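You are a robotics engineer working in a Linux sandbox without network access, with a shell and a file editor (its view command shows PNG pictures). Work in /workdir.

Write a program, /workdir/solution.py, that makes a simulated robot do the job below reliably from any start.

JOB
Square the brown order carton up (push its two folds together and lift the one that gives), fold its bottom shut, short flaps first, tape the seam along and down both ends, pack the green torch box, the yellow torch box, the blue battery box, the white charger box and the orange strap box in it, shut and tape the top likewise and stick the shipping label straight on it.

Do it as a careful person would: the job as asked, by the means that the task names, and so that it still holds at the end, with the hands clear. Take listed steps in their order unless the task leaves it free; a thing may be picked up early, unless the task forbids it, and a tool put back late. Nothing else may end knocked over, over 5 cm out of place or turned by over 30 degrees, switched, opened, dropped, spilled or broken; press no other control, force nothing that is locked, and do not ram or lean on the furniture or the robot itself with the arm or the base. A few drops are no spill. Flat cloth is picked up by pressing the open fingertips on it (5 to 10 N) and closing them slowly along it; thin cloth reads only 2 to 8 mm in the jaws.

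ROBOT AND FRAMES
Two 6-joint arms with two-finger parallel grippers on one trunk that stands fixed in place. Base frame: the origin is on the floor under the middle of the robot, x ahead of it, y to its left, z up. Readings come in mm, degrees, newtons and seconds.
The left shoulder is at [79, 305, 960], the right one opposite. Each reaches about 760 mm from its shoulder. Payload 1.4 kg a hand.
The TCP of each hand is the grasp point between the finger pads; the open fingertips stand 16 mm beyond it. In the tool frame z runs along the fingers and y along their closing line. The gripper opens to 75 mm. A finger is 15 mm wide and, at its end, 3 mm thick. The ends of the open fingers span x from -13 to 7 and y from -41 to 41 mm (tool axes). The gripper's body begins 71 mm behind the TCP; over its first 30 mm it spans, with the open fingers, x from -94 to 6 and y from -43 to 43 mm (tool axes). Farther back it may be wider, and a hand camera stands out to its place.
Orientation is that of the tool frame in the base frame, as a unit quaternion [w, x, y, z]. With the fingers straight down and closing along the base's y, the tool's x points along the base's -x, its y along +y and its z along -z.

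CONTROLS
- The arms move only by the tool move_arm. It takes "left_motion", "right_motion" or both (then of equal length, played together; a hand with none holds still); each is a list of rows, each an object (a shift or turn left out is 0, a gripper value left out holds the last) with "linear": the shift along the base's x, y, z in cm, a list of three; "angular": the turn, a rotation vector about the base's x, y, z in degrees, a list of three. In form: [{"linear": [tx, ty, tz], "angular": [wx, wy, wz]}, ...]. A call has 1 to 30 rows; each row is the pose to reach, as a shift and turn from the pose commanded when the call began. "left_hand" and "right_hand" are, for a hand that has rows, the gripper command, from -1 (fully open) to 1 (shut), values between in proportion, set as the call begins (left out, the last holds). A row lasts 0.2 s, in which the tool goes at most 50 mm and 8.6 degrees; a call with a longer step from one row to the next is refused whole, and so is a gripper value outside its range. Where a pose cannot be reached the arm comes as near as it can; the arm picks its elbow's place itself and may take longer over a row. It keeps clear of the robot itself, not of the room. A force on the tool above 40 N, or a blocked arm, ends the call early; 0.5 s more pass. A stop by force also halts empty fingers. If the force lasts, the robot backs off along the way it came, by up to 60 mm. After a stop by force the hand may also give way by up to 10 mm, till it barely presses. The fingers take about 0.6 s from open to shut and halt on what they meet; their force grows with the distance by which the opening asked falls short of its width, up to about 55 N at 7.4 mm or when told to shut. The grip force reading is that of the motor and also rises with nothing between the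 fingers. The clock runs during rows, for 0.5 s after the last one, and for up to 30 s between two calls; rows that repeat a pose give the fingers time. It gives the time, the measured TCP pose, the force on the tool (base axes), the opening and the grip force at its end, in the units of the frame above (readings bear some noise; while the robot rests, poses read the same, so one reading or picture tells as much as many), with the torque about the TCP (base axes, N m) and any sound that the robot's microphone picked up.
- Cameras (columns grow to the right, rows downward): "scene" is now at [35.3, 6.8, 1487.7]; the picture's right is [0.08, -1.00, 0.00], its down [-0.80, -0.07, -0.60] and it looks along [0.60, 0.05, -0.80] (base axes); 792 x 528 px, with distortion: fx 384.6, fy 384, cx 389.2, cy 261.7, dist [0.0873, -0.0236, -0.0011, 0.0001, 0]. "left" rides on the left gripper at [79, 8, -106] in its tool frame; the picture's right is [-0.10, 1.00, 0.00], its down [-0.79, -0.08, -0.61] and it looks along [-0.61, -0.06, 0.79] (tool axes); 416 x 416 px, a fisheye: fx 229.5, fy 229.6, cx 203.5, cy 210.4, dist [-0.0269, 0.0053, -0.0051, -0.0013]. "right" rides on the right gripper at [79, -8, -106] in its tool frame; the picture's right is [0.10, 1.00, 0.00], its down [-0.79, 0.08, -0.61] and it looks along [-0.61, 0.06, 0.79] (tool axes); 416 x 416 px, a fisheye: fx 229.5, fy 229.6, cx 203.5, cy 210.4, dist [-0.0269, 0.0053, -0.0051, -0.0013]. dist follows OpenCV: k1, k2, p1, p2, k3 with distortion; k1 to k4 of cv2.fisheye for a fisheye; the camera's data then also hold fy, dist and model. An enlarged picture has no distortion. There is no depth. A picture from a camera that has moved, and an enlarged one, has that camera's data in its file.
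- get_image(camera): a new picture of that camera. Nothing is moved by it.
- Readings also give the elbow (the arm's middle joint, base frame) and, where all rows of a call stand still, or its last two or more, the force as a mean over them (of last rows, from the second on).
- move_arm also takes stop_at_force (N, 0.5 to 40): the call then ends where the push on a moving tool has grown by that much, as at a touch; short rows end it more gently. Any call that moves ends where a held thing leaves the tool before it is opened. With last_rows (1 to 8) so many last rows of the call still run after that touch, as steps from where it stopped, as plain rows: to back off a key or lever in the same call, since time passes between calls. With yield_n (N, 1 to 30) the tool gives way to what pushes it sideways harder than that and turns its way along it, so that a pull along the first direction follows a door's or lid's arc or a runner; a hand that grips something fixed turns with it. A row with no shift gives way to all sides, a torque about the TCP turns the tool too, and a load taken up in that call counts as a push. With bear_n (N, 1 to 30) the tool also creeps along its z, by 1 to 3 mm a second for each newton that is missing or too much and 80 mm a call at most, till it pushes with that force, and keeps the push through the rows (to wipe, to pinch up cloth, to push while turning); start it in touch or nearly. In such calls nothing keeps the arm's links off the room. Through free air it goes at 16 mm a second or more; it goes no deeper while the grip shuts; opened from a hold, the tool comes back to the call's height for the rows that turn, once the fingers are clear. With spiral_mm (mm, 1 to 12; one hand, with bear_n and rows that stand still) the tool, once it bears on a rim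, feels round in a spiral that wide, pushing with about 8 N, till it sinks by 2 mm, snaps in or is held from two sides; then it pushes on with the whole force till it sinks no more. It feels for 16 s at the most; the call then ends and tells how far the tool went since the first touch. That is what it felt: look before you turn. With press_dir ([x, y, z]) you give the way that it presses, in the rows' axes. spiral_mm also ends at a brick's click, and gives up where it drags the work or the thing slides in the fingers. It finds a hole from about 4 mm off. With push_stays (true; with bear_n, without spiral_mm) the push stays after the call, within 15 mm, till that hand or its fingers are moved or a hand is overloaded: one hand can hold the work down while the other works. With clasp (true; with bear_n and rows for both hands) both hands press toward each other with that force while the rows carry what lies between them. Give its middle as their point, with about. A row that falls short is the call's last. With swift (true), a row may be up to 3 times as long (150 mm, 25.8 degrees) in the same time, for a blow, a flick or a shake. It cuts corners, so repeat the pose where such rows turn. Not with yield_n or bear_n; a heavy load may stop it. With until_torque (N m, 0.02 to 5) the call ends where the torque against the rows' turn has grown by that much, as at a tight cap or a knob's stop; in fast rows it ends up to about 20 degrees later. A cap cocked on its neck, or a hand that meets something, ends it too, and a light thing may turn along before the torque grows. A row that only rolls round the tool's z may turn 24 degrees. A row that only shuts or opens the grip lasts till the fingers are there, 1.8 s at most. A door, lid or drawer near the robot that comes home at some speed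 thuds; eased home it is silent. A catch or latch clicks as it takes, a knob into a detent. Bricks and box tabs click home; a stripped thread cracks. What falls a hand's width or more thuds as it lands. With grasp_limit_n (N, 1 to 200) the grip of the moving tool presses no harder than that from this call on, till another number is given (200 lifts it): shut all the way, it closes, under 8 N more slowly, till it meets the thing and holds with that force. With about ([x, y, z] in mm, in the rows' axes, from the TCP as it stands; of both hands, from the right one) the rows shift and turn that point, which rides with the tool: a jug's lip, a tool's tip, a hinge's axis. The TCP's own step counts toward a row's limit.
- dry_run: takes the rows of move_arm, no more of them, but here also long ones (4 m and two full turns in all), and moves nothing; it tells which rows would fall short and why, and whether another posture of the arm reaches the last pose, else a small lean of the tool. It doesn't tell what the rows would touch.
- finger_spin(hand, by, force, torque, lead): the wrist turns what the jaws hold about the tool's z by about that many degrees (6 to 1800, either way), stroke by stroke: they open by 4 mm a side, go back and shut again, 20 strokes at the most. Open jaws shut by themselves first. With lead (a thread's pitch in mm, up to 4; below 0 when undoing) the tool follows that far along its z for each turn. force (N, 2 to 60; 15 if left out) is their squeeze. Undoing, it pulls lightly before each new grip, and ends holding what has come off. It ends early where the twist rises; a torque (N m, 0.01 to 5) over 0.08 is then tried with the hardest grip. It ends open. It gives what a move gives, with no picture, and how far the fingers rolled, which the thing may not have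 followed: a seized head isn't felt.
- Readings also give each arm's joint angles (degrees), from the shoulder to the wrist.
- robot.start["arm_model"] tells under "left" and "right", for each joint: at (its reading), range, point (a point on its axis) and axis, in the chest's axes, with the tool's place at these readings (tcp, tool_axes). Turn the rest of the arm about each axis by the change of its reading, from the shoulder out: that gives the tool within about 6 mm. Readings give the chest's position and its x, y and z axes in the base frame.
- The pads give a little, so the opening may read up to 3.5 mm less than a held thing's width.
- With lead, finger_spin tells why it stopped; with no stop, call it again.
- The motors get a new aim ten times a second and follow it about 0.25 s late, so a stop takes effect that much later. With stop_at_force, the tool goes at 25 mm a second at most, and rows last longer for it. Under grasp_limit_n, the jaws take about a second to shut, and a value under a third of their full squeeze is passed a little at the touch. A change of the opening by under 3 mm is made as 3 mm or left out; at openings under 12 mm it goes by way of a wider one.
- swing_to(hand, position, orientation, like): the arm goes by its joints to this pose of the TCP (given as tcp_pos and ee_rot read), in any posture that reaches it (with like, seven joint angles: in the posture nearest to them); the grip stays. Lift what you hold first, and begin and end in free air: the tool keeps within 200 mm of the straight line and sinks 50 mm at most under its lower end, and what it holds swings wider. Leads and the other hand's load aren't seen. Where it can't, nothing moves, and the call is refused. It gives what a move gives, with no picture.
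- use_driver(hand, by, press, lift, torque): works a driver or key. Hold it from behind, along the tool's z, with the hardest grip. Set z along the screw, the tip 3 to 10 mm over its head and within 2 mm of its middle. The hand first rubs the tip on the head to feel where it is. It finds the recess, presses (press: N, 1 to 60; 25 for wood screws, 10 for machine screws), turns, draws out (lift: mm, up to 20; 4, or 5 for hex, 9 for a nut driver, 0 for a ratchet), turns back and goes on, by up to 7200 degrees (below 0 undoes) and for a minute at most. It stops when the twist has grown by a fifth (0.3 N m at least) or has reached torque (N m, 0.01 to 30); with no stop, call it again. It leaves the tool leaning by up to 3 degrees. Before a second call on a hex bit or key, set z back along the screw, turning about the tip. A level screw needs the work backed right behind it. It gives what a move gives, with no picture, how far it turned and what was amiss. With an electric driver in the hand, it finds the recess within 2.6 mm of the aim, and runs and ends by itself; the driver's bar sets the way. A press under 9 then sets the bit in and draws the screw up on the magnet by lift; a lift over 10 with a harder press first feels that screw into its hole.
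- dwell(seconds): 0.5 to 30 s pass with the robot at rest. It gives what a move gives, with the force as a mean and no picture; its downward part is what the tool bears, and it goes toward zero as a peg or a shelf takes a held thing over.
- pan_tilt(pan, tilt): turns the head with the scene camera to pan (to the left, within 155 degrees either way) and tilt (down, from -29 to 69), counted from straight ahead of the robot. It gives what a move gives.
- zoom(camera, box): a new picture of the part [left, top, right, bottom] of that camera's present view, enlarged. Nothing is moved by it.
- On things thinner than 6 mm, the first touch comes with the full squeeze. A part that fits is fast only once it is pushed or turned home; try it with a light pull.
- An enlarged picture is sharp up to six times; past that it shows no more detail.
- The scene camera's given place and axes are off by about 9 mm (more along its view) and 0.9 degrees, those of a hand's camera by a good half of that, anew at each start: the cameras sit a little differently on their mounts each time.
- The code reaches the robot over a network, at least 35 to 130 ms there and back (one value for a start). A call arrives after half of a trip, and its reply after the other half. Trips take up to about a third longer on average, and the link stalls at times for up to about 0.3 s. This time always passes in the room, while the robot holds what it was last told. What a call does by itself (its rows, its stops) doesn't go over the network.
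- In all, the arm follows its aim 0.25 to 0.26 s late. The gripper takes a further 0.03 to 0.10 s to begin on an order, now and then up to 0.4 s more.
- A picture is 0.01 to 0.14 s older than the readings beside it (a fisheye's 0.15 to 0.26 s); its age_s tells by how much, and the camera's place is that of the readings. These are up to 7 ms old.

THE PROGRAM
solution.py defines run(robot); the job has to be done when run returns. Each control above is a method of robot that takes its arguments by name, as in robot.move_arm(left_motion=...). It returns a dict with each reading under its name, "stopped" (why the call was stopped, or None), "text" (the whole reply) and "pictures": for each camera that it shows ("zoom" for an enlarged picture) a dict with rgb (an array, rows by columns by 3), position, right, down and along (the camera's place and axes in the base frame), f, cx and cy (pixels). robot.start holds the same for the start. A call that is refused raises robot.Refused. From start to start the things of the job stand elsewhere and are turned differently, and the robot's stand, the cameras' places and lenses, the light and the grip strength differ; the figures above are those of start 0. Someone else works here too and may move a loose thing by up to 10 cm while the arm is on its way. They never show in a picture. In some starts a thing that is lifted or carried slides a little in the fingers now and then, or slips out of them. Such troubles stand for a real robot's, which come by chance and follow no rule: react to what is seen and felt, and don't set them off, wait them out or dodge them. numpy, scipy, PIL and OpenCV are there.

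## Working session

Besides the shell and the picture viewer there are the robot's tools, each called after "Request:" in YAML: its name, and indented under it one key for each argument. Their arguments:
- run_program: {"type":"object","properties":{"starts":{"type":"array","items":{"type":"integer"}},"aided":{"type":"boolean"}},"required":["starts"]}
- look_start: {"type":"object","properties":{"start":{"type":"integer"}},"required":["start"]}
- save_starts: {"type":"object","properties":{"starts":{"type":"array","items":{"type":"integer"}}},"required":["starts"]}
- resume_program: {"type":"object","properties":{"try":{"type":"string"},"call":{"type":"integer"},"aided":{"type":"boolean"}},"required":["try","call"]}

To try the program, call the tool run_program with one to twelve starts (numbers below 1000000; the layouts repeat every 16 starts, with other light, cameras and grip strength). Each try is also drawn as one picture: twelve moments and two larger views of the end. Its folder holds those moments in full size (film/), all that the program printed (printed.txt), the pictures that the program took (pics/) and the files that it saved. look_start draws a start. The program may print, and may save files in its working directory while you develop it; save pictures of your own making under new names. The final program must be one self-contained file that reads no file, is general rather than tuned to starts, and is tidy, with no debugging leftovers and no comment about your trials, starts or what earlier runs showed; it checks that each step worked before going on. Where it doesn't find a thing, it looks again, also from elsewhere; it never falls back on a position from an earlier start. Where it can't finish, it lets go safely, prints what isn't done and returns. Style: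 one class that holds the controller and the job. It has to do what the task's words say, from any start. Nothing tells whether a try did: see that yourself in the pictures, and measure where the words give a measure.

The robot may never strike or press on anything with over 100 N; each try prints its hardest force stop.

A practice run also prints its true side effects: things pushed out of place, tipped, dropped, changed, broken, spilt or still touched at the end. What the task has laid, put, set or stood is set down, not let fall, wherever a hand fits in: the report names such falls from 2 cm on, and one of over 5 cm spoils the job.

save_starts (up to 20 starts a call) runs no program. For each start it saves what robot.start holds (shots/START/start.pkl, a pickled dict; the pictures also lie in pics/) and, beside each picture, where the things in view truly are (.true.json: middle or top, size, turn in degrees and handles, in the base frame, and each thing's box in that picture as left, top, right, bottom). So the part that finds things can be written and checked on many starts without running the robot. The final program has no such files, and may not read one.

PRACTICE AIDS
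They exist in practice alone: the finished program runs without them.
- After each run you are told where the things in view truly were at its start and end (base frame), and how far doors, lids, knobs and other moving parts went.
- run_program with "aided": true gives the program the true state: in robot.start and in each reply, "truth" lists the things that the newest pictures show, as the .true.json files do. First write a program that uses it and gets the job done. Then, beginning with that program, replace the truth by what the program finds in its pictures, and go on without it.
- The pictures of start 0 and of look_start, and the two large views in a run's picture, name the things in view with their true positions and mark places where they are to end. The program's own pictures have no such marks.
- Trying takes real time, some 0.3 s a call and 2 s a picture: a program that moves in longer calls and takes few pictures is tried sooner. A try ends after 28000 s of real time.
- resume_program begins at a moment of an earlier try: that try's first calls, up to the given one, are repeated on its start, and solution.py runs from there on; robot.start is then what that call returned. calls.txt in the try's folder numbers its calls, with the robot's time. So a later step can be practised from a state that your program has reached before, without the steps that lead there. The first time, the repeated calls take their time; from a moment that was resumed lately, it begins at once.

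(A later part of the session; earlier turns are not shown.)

```bash
cd /workdir && wc -l src/*.py && tail -30 solution.py && cat dev/pl.sh dev/fo.sh dev/rl.sh dev/lg.sh
```

```text
   606 src/a_base.py
   228 src/b_motion.py
   247 src/c_sight.py
   176 src/d_carton.py
   157 src/d_flaps.py
   227 src/e_tape.py
   194 src/f_pack.py
    95 src/g_label.py
    52 src/z_end.py
  1982 total
    try:
        if vars(c).pop('fresh',0): c.overview()
        main(c)
    except Exception as e: c.say('FAILED',repr(e),'<'.join('%s:%d'%(f.name,f.lineno) for f in traceback.extract_tb(e.__traceback__)[:-7:-1]),loud=True)
    c.save(); c.say('END step %d t=%.0f cpu=%.0f'%(c.done,c.reading['clock'],time.process_time()),loud=True)
    if not KEEP: robot.get_image(camera='scene'); robot.pan_tilt(pan=150,tilt=-29)
def _label(s,L,profile):
    r=CartonPacker.label_at(s,L,profile); t=s.truth.get('shipping label'); b=s.true_body()
    s.say('label_at',r[0][:3,3],'%.1f fit %.2f'%(heading(r[0]),r[1]),t and t['call']==s.calls and (t['centre'],t['yaw'],t['tilt']),b and (b[0],round(float(b[1]),1))); return r
Dev.label_at=_label
def _roll(s,*a,**k):
    r=CartonPacker.roll(s,*a,**k); s.say('ROLL',a[-1][:2],a[-1][3:] and a[-1][3],'->',r[0],[x for x in s.sounds if x]); return r
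Dev.roll=_roll
def _sight(s,*a,**k):
    CartonPacker.sight_gun(s,*a,**k); g=s.truth.get('red tape gun'); G=shifted(s.held_gun(),s.roller_error)
    s.say('ROLL sight',s.roller_error,g and g['call']==s.calls and ('centre err',G[:3,3]-g['centre'],g['yaw'],round(heading(G)),g['tilt'],round(float(np.degrees(np.arccos(G[2,2]))))))
Dev.sight_gun=_sight
def ends(c):
    """practice only: both hand cameras look at the end walls"""
    W=c.body(); goals={}
    for h,sd in SIDE.items():
        best=None
        for az,el,dist in itertools.product((20,35,50),(25,40),(230,270)):
            d=rot(Z,c.place[2]+sd*az)@vec(0,sd*np.cos(np.radians(el)),np.sin(np.radians(el))); wall=W[:3,3]+sd*125*rot(Z,c.place[2])@Y; eye=wall+dist*d
            for roll in range(0,360,30):
                R=frame(-d,rot(d,roll)@Z)@frame(vec(-0.45,0,0.89),X).T; T=pose(eye-R@vec(79,0,-106),R); r=min(c.room(h,T[None],c.obstacles(),0)[0],30)-0.2*az
                if best is None or r>best[0]: best=(r,T)
        goals[h]=best[1]
    for h in HANDS:
        c.travel(**{h:goals[h]},grip={h:75}); c.call('get_image',camera=h); c.park(h)
#!/bin/bash
# carton places per step
for r in "$@"; do echo "== $r squeezes $(bash /workdir/dev/lg.sh $r 'squeeze' | grep -c ' l p')"; bash /workdir/dev/lg.sh $r 'see_carton|see_tube|STEP|Trouble' 70 | sed -n '/STEP 2/,$p' | sed -E "s/ \('err'.*//; s/ None//; s/^#[0-9]+ see_(carton|tube) //; s/(STEP [0-9]+).*/\n\1/; s/\.[0-9]* / /; s/\.[0-9]* / /" | uniq | tr '\n' ' ' | sed -E 's/ +/ /g; s/(#[0-9]+) STEP/\n\1 S/g'; echo; done
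#!/bin/bash
# usage: fo.sh run from-pattern  : flap log
sed -n "/$2/,\$p" /workdir/runs/$1/log.txt | grep -E "zoom|push|fold_flaps|Trouble|!" | sed -E 's/<(fold|succ|see|locate)[a-z_]*:[0-9]+//g; s/close_up:[0-9]+//; s/ w [0-9.]+ q.*//; s/(kw|lw|rw|ltf|rtf) [-0-9.]+ ?//g; s/\.0\b//g; s/[][(),'"'"']//g; s/  +/ /g' | cut -c1-130
#!/bin/bash
grep -E "ROLL|FAIL|Trouble" /workdir/runs/$1*/log.txt | sed -E "s/ROLL //; s/  +/ /g" | cut -c1-${2:-150}
#!/bin/bash
# usage: lg.sh run [egrep pattern] [width]
grep -vE "^#[0-9]+ (zoom|get_image)" /workdir/runs/$1*/log.txt | grep -E "${2:-.}" | sed -E "s/<(main|go):[0-9]+//; s/ g \[.*//; s/(kw|lw|rw) [-0-9.]+ ?//g; s/array\(//; s/  +/ /g" | cut -c1-${3:-210}
```

```bash
cd /workdir && cat src/a_base.py
```

```text
"""Sets up, packs, tapes and labels an order carton with two arms.

Lengths are in mm, angles in degrees and forces in N. Poses are 4 x 4 matrices in the base frame.
A solid is a (pose, half sizes) pair; beads are rows of (x, y, z, radius).
"""
import contextlib
import itertools

import cv2
import numpy as np
from scipy.optimize import least_squares, minimize
from scipy.spatial.transform import Rotation

X, Y, Z = np.eye(3)
TABLE = 740.0
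BOARD_TOP = TABLE + 8.0

# The arms
HANDS = ('left', 'right')
SIDE = {'left': 1.0, 'right': -1.0}
OTHER = {'left': 'right', 'right': 'left'}
LEFT_SHOULDER = np.array([60.0, 300.0, 960.0])
JOINT_LOW = np.array([-148.0, -88.0, 2.0, -88.0, 2.0, -118.0])
JOINT_HIGH = np.array([173.0, 118.0, 175.0, 88.0, 178.0, 118.0])
JOINT_STIFFNESS = np.array([80.0, 80.0, 80.0, 10.0, 10.0, 10.0])  # N m per radian
PARKED = np.array([-75.0, 0.0, 88.0, 80.0, 90.0, -20.0])
ALOFT = np.array([-25.0, -10.0, 55.0, 60.0, 90.0, 0.0])
WRIST_TO_TCP = np.array([44.0, 0.0, 166.3])
FULL_OPENING = 75.0
LONGEST_LAG = 100.0  # an arm that stays much farther behind its command counts as blocked

# The carton, between its creases
LENGTH, WIDTH, DEPTH, FLAP, CARD = 250.0, 180.0, 96.5, 90.0, 3.5
OPEN, SHUT = (0.0,) * 4, (90.0,) * 4  # angles of the near, far, left and right flap
SPLAYED, HALF_SHUT = (-2.0, -2.0, 0.0, 0.0), (55.0, 55.0, 85.0, 85.0)
ASTRIDE_SEAM = 60.0  # the jaws' opening with a finger on each long flap

GOODS = {'green': (172.0, 56.0, 56.0), 'yellow': (172.0, 56.0, 56.0), 'blue': (72.0, 40.0, 22.0),
         'white': (70.0, 40.0, 34.0), 'orange': (66.0, 36.0, 24.0)}
TORCHES, SMALL_GOODS = ('green', 'yellow'), ('blue', 'white', 'orange')
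BOX_SQUEEZE = 14.0  # a full squeeze would crush a box

# The label, and its profiles from the pinched end on: distance from its middle and height
LABEL_SIZE = (114.0, 76.0)
LABEL_HEIGHT = BOARD_TOP + 75.0
PINCH_DEPTH = 14.0
FLAT = ((-57, 0), (57, 0))
LANDED = ((-57, 9), (-35, 3), (-5, 0), (57, 0))
LANDING = ((-56, 29), (-22, 15), (18, 4), (55, 0))
HANGING = ((-55, 67), (-22, 49), (8, 24), (32, -2))

# The tape gun, in a frame at its middle with x toward the roller and z up as it lies
GUN_HEIGHT = BOARD_TOP + 29.0
GUN_WEIGHT = 4.5
GUN_CENTROID = np.array([12.0, 0.0, 0.0])
ROLLER = np.array([141.5, -50.5, 0.0])
AT_WALL = LENGTH / 2 + CARD + 12.0  # how far the roller's axis is from the carton's middle on an end wall
TAIL = 64.0  # how far the roller goes down an end wall
HIGH_SLANT, LOW_SLANT = 14.0, 7.0  # grips for the carton standing on its flaps, and on its bottom

OUTLINE_GAIN = 8.0  # a drawn outline is a little fat: as if the flat carton were this much nearer

# Ranges of hue, saturation and brightness relative to the table top
COLOURS = {
    'brown': ((-9, 20), (0.29, 1.8), (-3, 3)),
    'red': ((-40, -8), (0.6, 9), (-3, 3)),
    'green': ((85, 150), (0.3, 9), (-3, 3)),
    'yellow': ((16, 45), (0.55, 9), (-3, 3)),
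    'orange': ((-6, 16), (0.65, 9), (-3, 3)),
    'tape': ((-4, 20), (0.85, 9), (-3, 3)),
    'blue': ((165, 215), (0.24, 0.6), (-0.7, 3)),
    'deep blue': ((165, 215), (0.5, 9), (-3, 3)),
    'white': ((-999, 999), (-1, 0.27), (0.15, 3)),
    'dark': ((-999, 999), (-1, 0.4), (-9, -0.55)),
    'slate': ((140, 220), (0.06, 0.24), (-0.95, -0.05)),
}


# ---------------------------------------------------------------- geometry

def vec(*values):
    return np.array(values, float)


def unit(v):
    return np.asarray(v, float) / np.linalg.norm(v)


def rot(axis, degrees):
    """Rotation about an axis; an array of angles gives a stack of matrices."""
    skew = np.cross(np.eye(3), unit(axis))
    angle = np.radians(np.asarray(degrees, float))[..., None, None]
    return np.eye(3) + np.sin(angle) * skew + (1 - np.cos(angle)) * (skew @ skew)


def to_rotvec(R):
    return np.degrees(Rotation.from_matrix(R).as_rotvec())


def from_rotvec(v):
    return Rotation.from_rotvec(np.radians(v)).as_matrix()


def frame(z, x):
    """Rotation with the given z axis whose x axis is nearest to x."""
    z = unit(z)
    x = unit(x - z * np.dot(x, z))
    return np.column_stack([x, np.cross(z, x), z])


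def pose(p=(0, 0, 0), R=np.eye(3)):
    p = np.asarray(p, float)
    T = np.zeros(np.broadcast_shapes(p.shape[:-1], R.shape[:-2]) + (4, 4))
    T[..., :3, :3], T[..., :3, 3], T[..., 3, 3] = R, p, 1
    return T


def level(x, y, yaw, z=TABLE):
    return pose((x, y, z), rot(Z, yaw))


def heading(T):
    return np.degrees(np.arctan2(T[1, 0], T[0, 0]))


def wrap(angle, period=360):
    return (angle + period / 2) % period - period / 2


def inverse(T):
    return pose(-T[:3, :3].T @ T[:3, 3], T[:3, :3].T)


def apply(T, points):
    return np.asarray(points, float) @ T[:3, :3].T + T[:3, 3]


def shifted(T, shift):
    return pose(T[..., :3, 3] + shift, T[..., :3, :3])


def blend(A, B, share):
    turn = from_rotvec(share * to_rotvec(B[:3, :3] @ A[:3, :3].T))
    return pose(A[:3, 3] + share * (B[:3, 3] - A[:3, 3]), turn @ A[:3, :3])


def rows_between(A, B, step, turn):
    """How many rows of the given length it takes from one pose to another."""
    return max(np.linalg.norm(A[:3, 3] - B[:3, 3]) / step, np.linalg.norm(to_rotvec(B[:3, :3] @ A[:3, :3].T)) / turn)


def solid(T, centre, size):
    return T @ pose(centre), np.asarray(size, float) / 2


def corners(solids):
    signs = np.array(list(itertools.product((-1, 1), repeat=3)))
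    return [apply(T, signs * half) for T, half in solids]


def strung(*capsules):
    """Beads along capsules, each given as (one end, other end, radius)."""
    rows = []
    for a, b, radius in capsules:
        count = int(np.ceil(np.linalg.norm(np.subtract(b, a)) / max(radius, 12))) + 1
        rows.append(np.linspace((*a, radius), (*b, radius), count))
    return np.vstack(rows)


def placed(T, beads):
    centres = beads[:, :3] @ np.swapaxes(T[..., :3, :3], -1, -2) + T[..., None, :3, 3]
    return np.concatenate([centres, np.broadcast_to(beads[:, 3:], centres.shape[:-1] + (1,))], -1)


def gap_to_solids(beads, solids, floor=TABLE):
    """Least distance from each set of beads to the table and the solids."""
    gaps = beads[..., 2] - floor
    for T, half in solids:
        beyond = np.abs((beads[..., :3] - T[:3, 3]) @ T[:3, :3]) - half
        outside = np.maximum(beyond, 0)
        gaps = np.minimum(gaps, np.sqrt(np.einsum('...i,...i', outside, outside)) + np.minimum(beyond.max(-1), 0))
    return (gaps - beads[..., 3]).min(-1)


def gap_to_beads(beads, others):
    a, b = beads[..., :3], others[:, :3]
    squares = (a * a).sum(-1)[..., None] + (b * b).sum(-1) - 2 * a @ b.T
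    return ((np.sqrt(np.maximum(squares, 0)) - others[:, 3]).min(-1) - beads[..., 3]).min(-1)


# ---------------------------------------------------------------- the arms

DOWN = frame(-Z, -X)
LINK_BEADS = (strung(((0, 0, 0), (0, 0, 264), 38)),
              strung(((0, -16, 0), (-60, -16, 0), 42), ((0, 16, 0), (-60, 16, 0), 42), ((-60, -14, 50), (-60, 14, 50), 40),
                     ((-60, 0, 70), (-60, 0, 245), 38), ((-60, -15, 245), (-60, 15, 245), 36)),
              strung(((0, 0, 0), (0, 0, 74), 30), ((-65, 0, 74), (0, 0, 74), 30)))
UPPER_BEADS = len(LINK_BEADS[0]) + 8  # upper arm and elbow: these stay clear of the bench
TRUNK = [solid(pose(), (-110, 0, 900), (280, 400, 1400)), solid(pose(), (0, 0, 435), (330, 560, 870))]


def links(hand, q):
    """Frames of the upper arm, forearm, wrist link and tool for joint angles (or a stack of them)."""
    sign = -SIDE[hand]
    q = np.moveaxis(np.asarray(q, float), -1, 0)
    upper = pose((60, -300 * sign, 960), rot(Z, sign * q[0])) @ pose((20, 0, 0), rot(Y, q[1]))
    fore = upper @ pose((0, 0, 264), rot(Y, q[2]))
    wrist = fore @ pose((-60, 0, 245), rot(Y, q[3]))
    tool = wrist @ pose((0, 0, 74), rot(X, sign * (q[4] - 90)) @ rot(Z, sign * q[5])) @ pose(WRIST_TO_TCP)
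    return upper, fore, wrist, tool


def forward(hand, q):
    return links(hand, q)[3]


def solve(hand, T):
    """Joint angles for a tool pose (or a stack), and their margin from the limits: negative where out of reach."""
    sign = -SIDE[hand]
    T = np.asarray(T)
    R = T[..., :3, :3]
    wrist = T[..., :3, 3] - R @ WRIST_TO_TCP - (60, -300 * sign, 960)
    yaw = np.arctan2(wrist[..., 1], wrist[..., 0])
    M = rot(Z, -np.degrees(yaw)) @ R
    lean = -np.arcsin(np.clip(M[..., 1, 2], -1, 1))
    pitch = (np.arctan2(M[..., 0, 2], M[..., 2, 2]) + 1.2) % (2 * np.pi) - 1.2
    roll = np.arctan2(M[..., 1, 0], M[..., 1, 1])
    radius = np.hypot(wrist[..., 0], wrist[..., 1])
    out, up = radius - 20 - 74 * np.sin(pitch), wrist[..., 2] - 74 * np.cos(pitch)
    upper, fore, span = 264.0, np.hypot(60, 245), np.hypot(out, up)
    bend = np.arccos(np.clip((span ** 2 - upper ** 2 - fore ** 2) / (2 * upper * fore), -1, 1))
    shoulder = np.arctan2(out, up) - np.arctan2(fore * np.sin(bend), upper + fore * np.cos(bend))
    elbow = bend + np.arctan2(60, 245)
    q = np.degrees(np.stack([sign * yaw, shoulder, elbow, pitch - shoulder - elbow, np.pi / 2 + sign * lean, sign * roll], -1))
    margin = np.minimum(q - JOINT_LOW, JOINT_HIGH - q).min(-1)
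    return q, np.minimum(np.minimum(margin, 0.7 * (upper + fore - span)), 0.5 * (radius - 30))


def jacobian(hand, q, point):
    """Joint torques (N m) per newton pushed at a point."""
    upper, fore, wrist, tool = links(hand, q)
    sign, hub = -SIDE[hand], apply(wrist, (0, 0, 74))
    axes = [sign * Z, upper[:3, 1], upper[:3, 1], upper[:3, 1], sign * wrist[:3, 0], sign * tool[:3, 2]]
    pivots = [vec(60, -300 * sign, 960), upper[:3, 3], fore[:3, 3], wrist[:3, 3], hub, hub]
    return np.cross(axes, point - np.array(pivots)) / 1000


def loaded(hand, T, *pushes):
    """The pose to command so that the soft arm rests at T while it exerts each (force, point)."""
    q, margin = solve(hand, T)
    if margin < -5:
        return T
    torques = sum(jacobian(hand, q, point) @ force for force, point in pushes)
    return forward(hand, q + np.degrees(torques / JOINT_STIFFNESS))


def within_reach(hand, T, axis):
    """The pose, turned about an axis through the TCP by as little as brings it within reach."""
    poses = pose(T[:3, 3], rot(axis, np.arange(0, 40, 2)) @ T[:3, :3])
    return poses[np.minimum(solve(hand, poses)[1], 6).argmax()]


def reachable(hand, T):
    """The pose itself or, beyond a joint's limit, the least lean of it that keeps the fingertips in place."""
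    def miss(q):
        P = forward(hand, q)
        return np.concatenate([apply(P, (0, 0, 12)) - apply(T, (0, 0, 12)), 0.5 * to_rotvec(P[:3, :3] @ T[:3, :3].T)])

    q, margin = solve(hand, T)
    if margin >= 0:
        return T
    low = np.maximum(JOINT_LOW, (-180, -180, 20, -180, 0, -180))
    nearest = least_squares(miss, q.clip(low + 1, JOINT_HIGH - 1), bounds=(low + 0.1, JOINT_HIGH - 0.1))
    if np.linalg.norm(nearest.fun) > 10:
        raise RuntimeError(f'the {hand} arm does not reach that far')
    return forward(hand, nearest.x)


def hand_beads(hand, opening):
    camera = (85, 8 * SIDE[hand], -118)
    parts = [((-44, 0, -170), (-44, 0, -95), 31), ((-20, -20, -80), (-20, 20, -80), 27), ((-68, -20, -80), (-68, 20, -80), 27),
             ((-90, 0, -112), (-90, 0, -112), 22), (camera, camera, 24), ((15, 0, -118), (55, 0, -118), 14)]
    for side in (1, -1):
        for back, z, out, radius in ((-72, -55, 10, 15), (-38, -33, 6, 12), (-20, -12, 3, 8), (0, 9, 1, 6)):
            y = side * (opening / 2 + out)
            parts.append(((back, y, z), (7 - radius, y, z), radius))
    return strung(*parts)


def at_tip(tip, R, x=-3.0, y=0.0):
    """Tool pose that has the given point of its fingertips at tip."""
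    return pose(tip - R @ vec(x, y, 16), R)


# ---------------------------------------------------------------- the things

def carton_solids(body, shear, upper, lower):
    """Walls and flaps. body is at the middle of the walls, with z along the tube and y along its length."""
    across, along = WIDTH / 2 * np.sin(np.radians(shear)), WIDTH / 2 * np.cos(np.radians(shear))
    walls = ((level(-across, along, 180, 0), LENGTH, DEPTH), (level(across, -along, 0, 0), LENGTH, DEPTH),
             (level(0, LENGTH / 2, shear, 0), WIDTH, DEPTH - 8), (level(0, -LENGTH / 2, shear + 180, 0), WIDTH, DEPTH - 8))
    solids = []
    for (wall, span, depth), up, down in zip(walls, upper, lower):
        wall = body @ wall @ pose((CARD / 2, 0, 0))
        solids.append(solid(wall, (0, 0, 0), (CARD, span + CARD, depth)))
        for end, angle in ((1, up), (-1, down)):
            hinge = wall @ pose((0, 0, end * depth / 2), rot(Y, -end * angle))
            solids.append(solid(hinge, (0, 0, end * FLAP / 2), (CARD, span - 3, FLAP)))
    return solids


def on_flap(angle, reach, off=5.0):
    """How far inward and upward of its crease a point lies that is just off a flap's outer face."""
    sin, cos = np.sin(np.radians(angle)), np.cos(np.radians(angle))
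    return reach * sin - off * cos, reach * cos + off * sin


def into_flap(angle, inward):
    return inward * np.cos(np.radians(angle)) - Z * np.sin(np.radians(angle))


def over_end(hand, tip, pitch, slew, roll=0.0, across=0.0):
    """A hand that points in over its end of the carton; tip lies `across` from its jaws' middle, toward the far side."""
    side = SIDE[hand]
    return at_tip(tip, rot(Z, side * slew) @ rot(X, side * pitch) @ rot(Y, roll) @ frame(-side * Y, -Z), 5, side * across)


def gun_on_seam(y, z, lean, slew, tilt):
    """The gun with its roller at (y, z), leaning ahead along the seam."""
    R = rot(Z, slew) @ rot(Y, tilt) @ rot(X, -lean) @ frame(-X, -Z)
    return pose(vec(0, y, z) - R @ ROLLER, R)


def handle_grip(slant=None):
    """The tool's pose in the gun's frame: the plain grip, or the reversed one for taping with the fingers at a slant."""
    return pose((-52, -17, -6), rot(Y, -15) @ DOWN if slant is None else rot(Y, slant) @ frame(-Z, X))


def gun_solids(G):
    return [solid(G, (35, 8.5, 0), (108, 62, 58)), solid(G, (35, 8.5, 0), (62, 108, 58)),
            solid(G, (-87, -17, 0), (134, 26, 30)), solid(G, (115, -38, 0), (80, 50, 56))]


def disc(x, y, radius, *heights):
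    angles = np.radians(np.arange(0, 360, 15))
    return np.array([(x + radius * np.cos(angle), y + radius * np.sin(angle), z) for z in heights for angle in angles])


def gun_red_parts(G):
    return [apply(G, disc(35, 8.5, 36, 27))] + corners([solid(G, (-87, -17, 0), (130, 21, 26))])


def gun_layers(G, from_behind):
    """What is red or tape on the gun; that with its side plate, which mirrors the tape; what is red; and the bare roller."""
    roll, red = apply(G, disc(35, 8.5, 53, -23, 26)), gun_red_parts(G)
    strip = apply(G, np.vstack([disc(*ROLLER[:2], 12, -23), disc(*ROLLER[:2], 12, 24)[9:20], [(72, 46, -23), (72, 46, 24)]]))
    plate = apply(G, [(141, -52, -27), (-25, -29, -27), (-25, 20, -27), (70, 20, -27)])
    if from_behind:
        return [[roll, *red], [roll, plate, *red], red, [apply(G, disc(*ROLLER[:2], 10, -24, 25))]]
    return [[roll, strip, *red], [roll, strip, plate, *red], red, [apply(G, disc(*ROLLER[:2], 11, 25))]]


GUN_BEADS = strung(((-140, -17, 0), (-20, -17, 0), 17), ((35, 8.5, 0), (35, 8.5, 0), 56), ((70, -30, 0), (118, -40, 0), 30),
                   ((141.5, -50.5, -15), (141.5, -50.5, 15), 13))


def box_grip(size, offset=0.0, lean=0.0, tilt=0.0):
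    """The tool's pose in the frame of a box that it holds by its sides, offset from the box's middle."""
    length, _, height = size
    top = pose((-offset, 0, height / 2), rot(X, tilt))
    return top @ at_tip(-Z * (28 if length > 100 else 11), rot(Y, lean) @ frame(-Z, X))


def box_beads(size):
    length, width, height = size
    radius = 0.6 * height
    x, y = length / 2 - 0.7 * radius, max(0, width / 2 - 0.8 * radius)
    return strung(((-x, -y, 0), (x, -y, 0), radius), ((-x, y, 0), (x, y, 0), radius))


def box_layers(T, size, eye):
    """A printed box as seen from eye: the coloured part of its top, its dark bands, the coloured parts of its sides."""
    length, width, height = size
    eye = apply(inverse(T), eye)
    x, y, _ = np.sign(eye) * size / 2
    bands, sides = [solid(T, (0, -0.375 * width, height / 2), (length, width / 4, 0))], []
    if abs(eye[0]) > length / 2:
        sides.append(solid(T, (x, 0, 0), (0, width, height)))
    if abs(eye[1]) > width / 2:
        sides.append(solid(T, (0, y, height / 8), (length, 0, 0.75 * height)))
        bands.append(solid(T, (0, y, -0.375 * height), (length, 0, height / 4)))
    return [corners([solid(T, (0, width / 8, height / 2), (length, 0.75 * width, 0))]), corners(bands), corners(sides)]


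def label_parts(L, profile):
    edges = [apply(L, [(x, side * LABEL_SIZE[1] / 2, z) for side in (1, -1)]) for x, z in profile]
    return [np.vstack(pair) for pair in zip(edges, edges[1:])]


def sign_solid(foot):
    """The instruction card, which leans back from its foot."""
    return solid(foot @ pose(R=rot(Y, 35)), (0, 0, 150), (2, 424, 300))


# ---------------------------------------------------------------- pictures

def project(view, points):
    d = np.asarray(points, float) - view['position']
    x, y, z = d @ view['right'], d @ view['down'], d @ view['along']
    k = view.get('dist')
    if view.get('model') == 'fisheye':
        r = np.hypot(x, y) + 1e-9
        t = np.arctan2(r, z)
        scale = t * np.polyval([*k[::-1], 1], t * t) / r
        x, y = x * scale, y * scale
    else:
        x, y = x / np.maximum(z, 1), y / np.maximum(z, 1)
        if k is not None:
            r2 = np.minimum(x * x + y * y, 2.5)
            scale = 1 + r2 * (k[0] + r2 * (k[1] + r2 * k[4]))
            x, y = x * scale + 2 * k[2] * x * y + k[3] * (r2 + 2 * x * x), y * scale + k[2] * (r2 + 2 * y * y) + 2 * k[3] * x * y
    return np.stack([view['cx'] + view['f'] * x, view['cy'] + view.get('fy', view['f']) * y], -1)


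def on_plane(view, pixels, height):
    """Where the rays through pixels meet a level plane."""
    axes = np.array([view['right'], view['down'], view['along']])
    focus = vec(view['f'], view.get('fy', view['f']))
    slopes = (np.asarray(pixels, float) - (view['cx'], view['cy'])) / focus
    for _ in range(12):
        rays = np.concatenate([slopes, np.ones(slopes.shape[:-1] + (1,))], -1) @ axes
        slopes = slopes + (pixels - project(view, view['position'] + 100 * rays)) / focus
    return view['position'] + rays * ((height - view['position'][2]) / rays[..., 2])[..., None]


def remounted(view, error):
    """A view corrected by its camera's mounting error: a shift and a rotation vector in its own axes."""
    axes = np.column_stack([view['right'], view['down'], view['along']])
    right, down, along = (axes @ from_rotvec(error[3:])).T
    return dict(view, position=view['position'] + axes @ error[:3], right=right, down=down, along=along)


def halved(view):
    small = cv2.resize(view['rgb'], None, fx=0.5, fy=0.5, interpolation=cv2.INTER_AREA)
    return dict(view, rgb=small, f=view['f'] / 2, cx=view['cx'] / 2 - 0.25, cy=view['cy'] / 2 - 0.25)


def table_grid(step):
    xs, ys = np.meshgrid(np.arange(1000, 200, -step), np.arange(750, -650, -step), indexing='ij')
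    return np.stack([xs, ys, np.full(xs.shape, TABLE + 6)], -1)


def sampled(view, image, points):
    """An image's values at points in the room, and which of the points are in view."""
    pixels = project(view, points).astype(np.float32)
    rays = points - view['position']
    seen = (rays @ view['along'] > 0.5 * np.linalg.norm(rays, axis=-1)) & (pixels > 12).all(-1)
    seen &= (pixels < np.array(image.shape[1::-1]) - 12).all(-1)
    return cv2.remap(image, pixels[..., 0], pixels[..., 1], cv2.INTER_CUBIC, borderMode=cv2.BORDER_REPLICATE), seen


def mounting_error(views):
    """The head camera's mounting error that makes its views of the table agree with one another."""
    step, error = 1.5, np.zeros(6)
    grid, spread = table_grid(step), vec(6, 6, 9, 0.6, 0.6, 0.6)
    tracking = dict(winSize=(19, 19), maxLevel=2)

    def flattened(view):
        image, seen = sampled(view, cv2.cvtColor(view['rgb'], cv2.COLOR_RGB2GRAY).astype(np.float32), grid)
        image = np.log(cv2.GaussianBlur(image, (0, 0), 1.2).clip(0) + 10)
        image = np.clip(128 + 250 * (image - cv2.GaussianBlur(image, (0, 0), 10)), 0, 255).astype(np.uint8)
        return image, cv2.erode(seen.astype(np.uint8), np.ones((21, 21)))

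    def residuals(error, matches):
        gaps = [on_plane(remounted(views[i], error), a, TABLE + 6) - on_plane(remounted(views[j], error), b, TABLE + 6)
                for i, j, a, b in matches]
        return np.concatenate([0.5 * error / spread] + [gap[:, :2].ravel() for gap in gaps])

    for _ in range(2):
        now = [remounted(view, error) for view in views]
        flats, matches = [flattened(view) for view in now], []
        for i, j in itertools.combinations(range(len(views)), 2):
            here = cv2.goodFeaturesToTrack(flats[i][0], 400, 0.02, 8, mask=flats[i][1] & flats[j][1])
            if here is None:
                continue
            there, found, _ = cv2.calcOpticalFlowPyrLK(flats[i][0], flats[j][0], here, None, **tracking)
            back, found_back, _ = cv2.calcOpticalFlowPyrLK(flats[j][0], flats[i][0], there, None, **tracking)
            good = (found & found_back)[:, 0].astype(bool) & (np.linalg.norm(back - here, axis=-1)[:, 0] < 0.4)
            a, b = (grid[0, 0] - step * np.pad(cells[good, 0, ::-1], ((0, 0), (0, 1))) for cells in (here, there))
            matches.append((i, j, project(now[i], a), project(now[j], b)))
        for scale in (2, 0.5):
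            error = least_squares(residuals, error, loss='cauchy', f_scale=scale, x_scale=spread, args=(matches,)).x
    return error


def chroma(view):
    """Per pixel: red against blue, green against both, and brightness, all logarithmic."""
    red, green, blue = np.moveaxis(np.log(view['rgb'].astype(np.float32) + 4), -1, 0)
    return cv2.GaussianBlur(np.dstack([red - blue, green - (red + blue) / 2, (red + green + blue) / 3]), (0, 0), 0.6)


def table_tint(view):
    """The commonest greyish chroma on the table plane."""
    values, seen = sampled(view, cv2.blur(chroma(view), (3, 3)), table_grid(8.0)[:-15])
    values = values[seen & (np.abs(values[..., 0]) < 0.35) & (np.abs(values[..., 1]) < 0.12) & (values[..., 2] > 4.3)]
    trials = np.arange(-0.35, 0.35, 0.005)
    near = np.abs(values[:, :1] - trials) < 0.025
    return np.median(values[near[:, near.sum(0).argmax()], :2], 0)


def table_light(values, tint, unhidden):
    """The brightness that the bare table top has near each pixel."""
    bare = (np.linalg.norm(values[..., :2] - tint, axis=-1) < 0.055) & (values[..., 2] > 4.2)
    bare = cv2.erode(bare * unhidden, np.ones((3, 3)))
    usual = np.median(values[bare > 0, 2])
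    total, weight = (cv2.GaussianBlur(image, (0, 0), 35) for image in ((values[..., 2] - usual) * bare, bare))
    return usual + total / (weight + 0.003)


def tones(values, tint, light):
    """Hue, saturation and brightness of each pixel, relative to the table top's tint and light."""
    warm, green = np.moveaxis(values[..., :2] - tint, -1, 0)
    return (np.degrees(np.arctan2(green, warm)) + 90) % 360 - 90, np.hypot(warm, green), values[..., 2] - light


def likeness(view, colour):
    """Per pixel: 1 where it has the colour, -1 where it has another, 0 where that can't be told."""
    _, saturation, light = view['tones']
    score = np.ones_like(light)
    for values, (low, high), soft in zip(view['tones'], COLOURS[colour], (3, min(0.12, abs(COLOURS[colour][1][0]) / 2), 0.1)):
        score = np.minimum(score, np.minimum(values - low, high - values) / soft)
    score = score.clip(-1, 1)
    if colour == 'slate':
        score[(score < 0) & ((saturation > 0.1) | (light < -0.7) | (light > 0.25))] = 0
    elif colour not in ('brown', 'red'):
        score = cv2.morphologyEx(score, cv2.MORPH_CLOSE, np.ones((view['print'],) * 2))
    return score * view['unhidden']


def coloured(colour):
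    return lambda view: [likeness(view, colour)]


def in_large_patch(view, mask, area):
    """Per pixel: whether it belongs to a patch of the mask that covers more than an area on the table."""
    _, labels, stats, middles = cv2.connectedComponentsWithStats(mask.astype(np.uint8))
    depths = (on_plane(view, middles, TABLE) - view['position']) @ view['along']
    return mask & (stats[:, cv2.CC_STAT_AREA] * (depths / view['f']) ** 2 > area)[labels]


def box_scores(view, colour):
    """Scores for the layers of box_layers."""
    score, dark, pale = likeness(view, colour), likeness(view, 'dark'), likeness(view, 'white').clip(0)
    if colour == 'blue':
        score[in_large_patch(view, np.maximum(score, likeness(view, 'deep blue')) > 0, 6000)] = -1
    shaded = -0.3 * dark - 0.4 * pale if colour == 'white' else 0.7 * score.clip(0)
    return [np.maximum(score, 0.5 * (dark.clip(0) + pale - 1.2 * view['unhidden'])), 0.5 * (dark.clip(0) - score.clip(0)), shaded]


def outline(view, parts):
    """The picture's area that convex parts, each given by its points, cover together."""
    cover = np.zeros(view['rgb'].shape[:2], np.uint8)
    for points in parts:
        hull = cv2.convexHull(np.round(16 * project(view, points).clip(-2000, 3000)).astype(np.int32))
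        cv2.fillConvexPoly(cover, hull, 255, cv2.LINE_AA, 4)
    return cover


def agreement(view, scores, layers):
    """How well a model fits: 1 if its colour fills its first layer and nothing around it, 0 or less if it doesn't."""
    insides = [outline(view, parts) > 127 for parts in layers]
    whole = np.any(insides, 0).astype(np.uint8)
    ring = cv2.dilate(whole, np.ones((11, 11))) > cv2.dilate(whole, np.ones((5, 5)))
    values = scores[0][insides[0]]
    return 1.15 * values.sum() / (np.abs(values).sum() + 0.15 * len(values) + 1) - 2 * scores[0][ring].clip(0).sum() / (ring.sum() + 1)


def covered(view, scores, layers):
    return sum(outline(view, parts).ravel() @ score.ravel() for parts, score in zip(layers, scores)) / 255


def in_sight(view, layers):
    """The share of a model's first layer that nothing of the robot hides."""
    cover = outline(view, layers[0])
    return (cover * view['unhidden']).sum() / (cover.sum() + 1)


def fitted(view, scores, model, guess, steps, rounds=2):
    """The parameters near guess at which the layers of model(*parameters) cover the best-scoring pixels."""
    steps, move = np.asarray(steps, float), np.zeros(len(steps))
    for size in (1.0, -0.4)[:rounds]:
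        simplex = move + size * np.vstack([np.zeros(len(steps)), np.eye(len(steps))])
        move = minimize(lambda move: 0.5 * move @ move - covered(view, scores, model(*(guess + move * steps))), move,
                        method='Nelder-Mead', options=dict(initial_simplex=simplex, xatol=0.03, fatol=1e9, maxfev=500)).x
    return guess + move * steps


def patches(view, score, height, size):
    """Middles of the largest patches of a colour over the table, joined across gaps of a given size."""
    joined = cv2.morphologyEx((score > 0.3).astype(np.uint8), cv2.MORPH_CLOSE, np.ones((size, size)))
    _, _, stats, middles = cv2.connectedComponentsWithStats(joined)
    order = 1 + np.argsort(-stats[1:, cv2.CC_STAT_AREA])
    points = on_plane(view, middles[order[stats[order, cv2.CC_STAT_AREA] > 25]], height)
    return points[(points[:, 0] > 120) & (points[:, 0] < 1000) & (np.abs(points[:, 1]) < 800)][:10]
```

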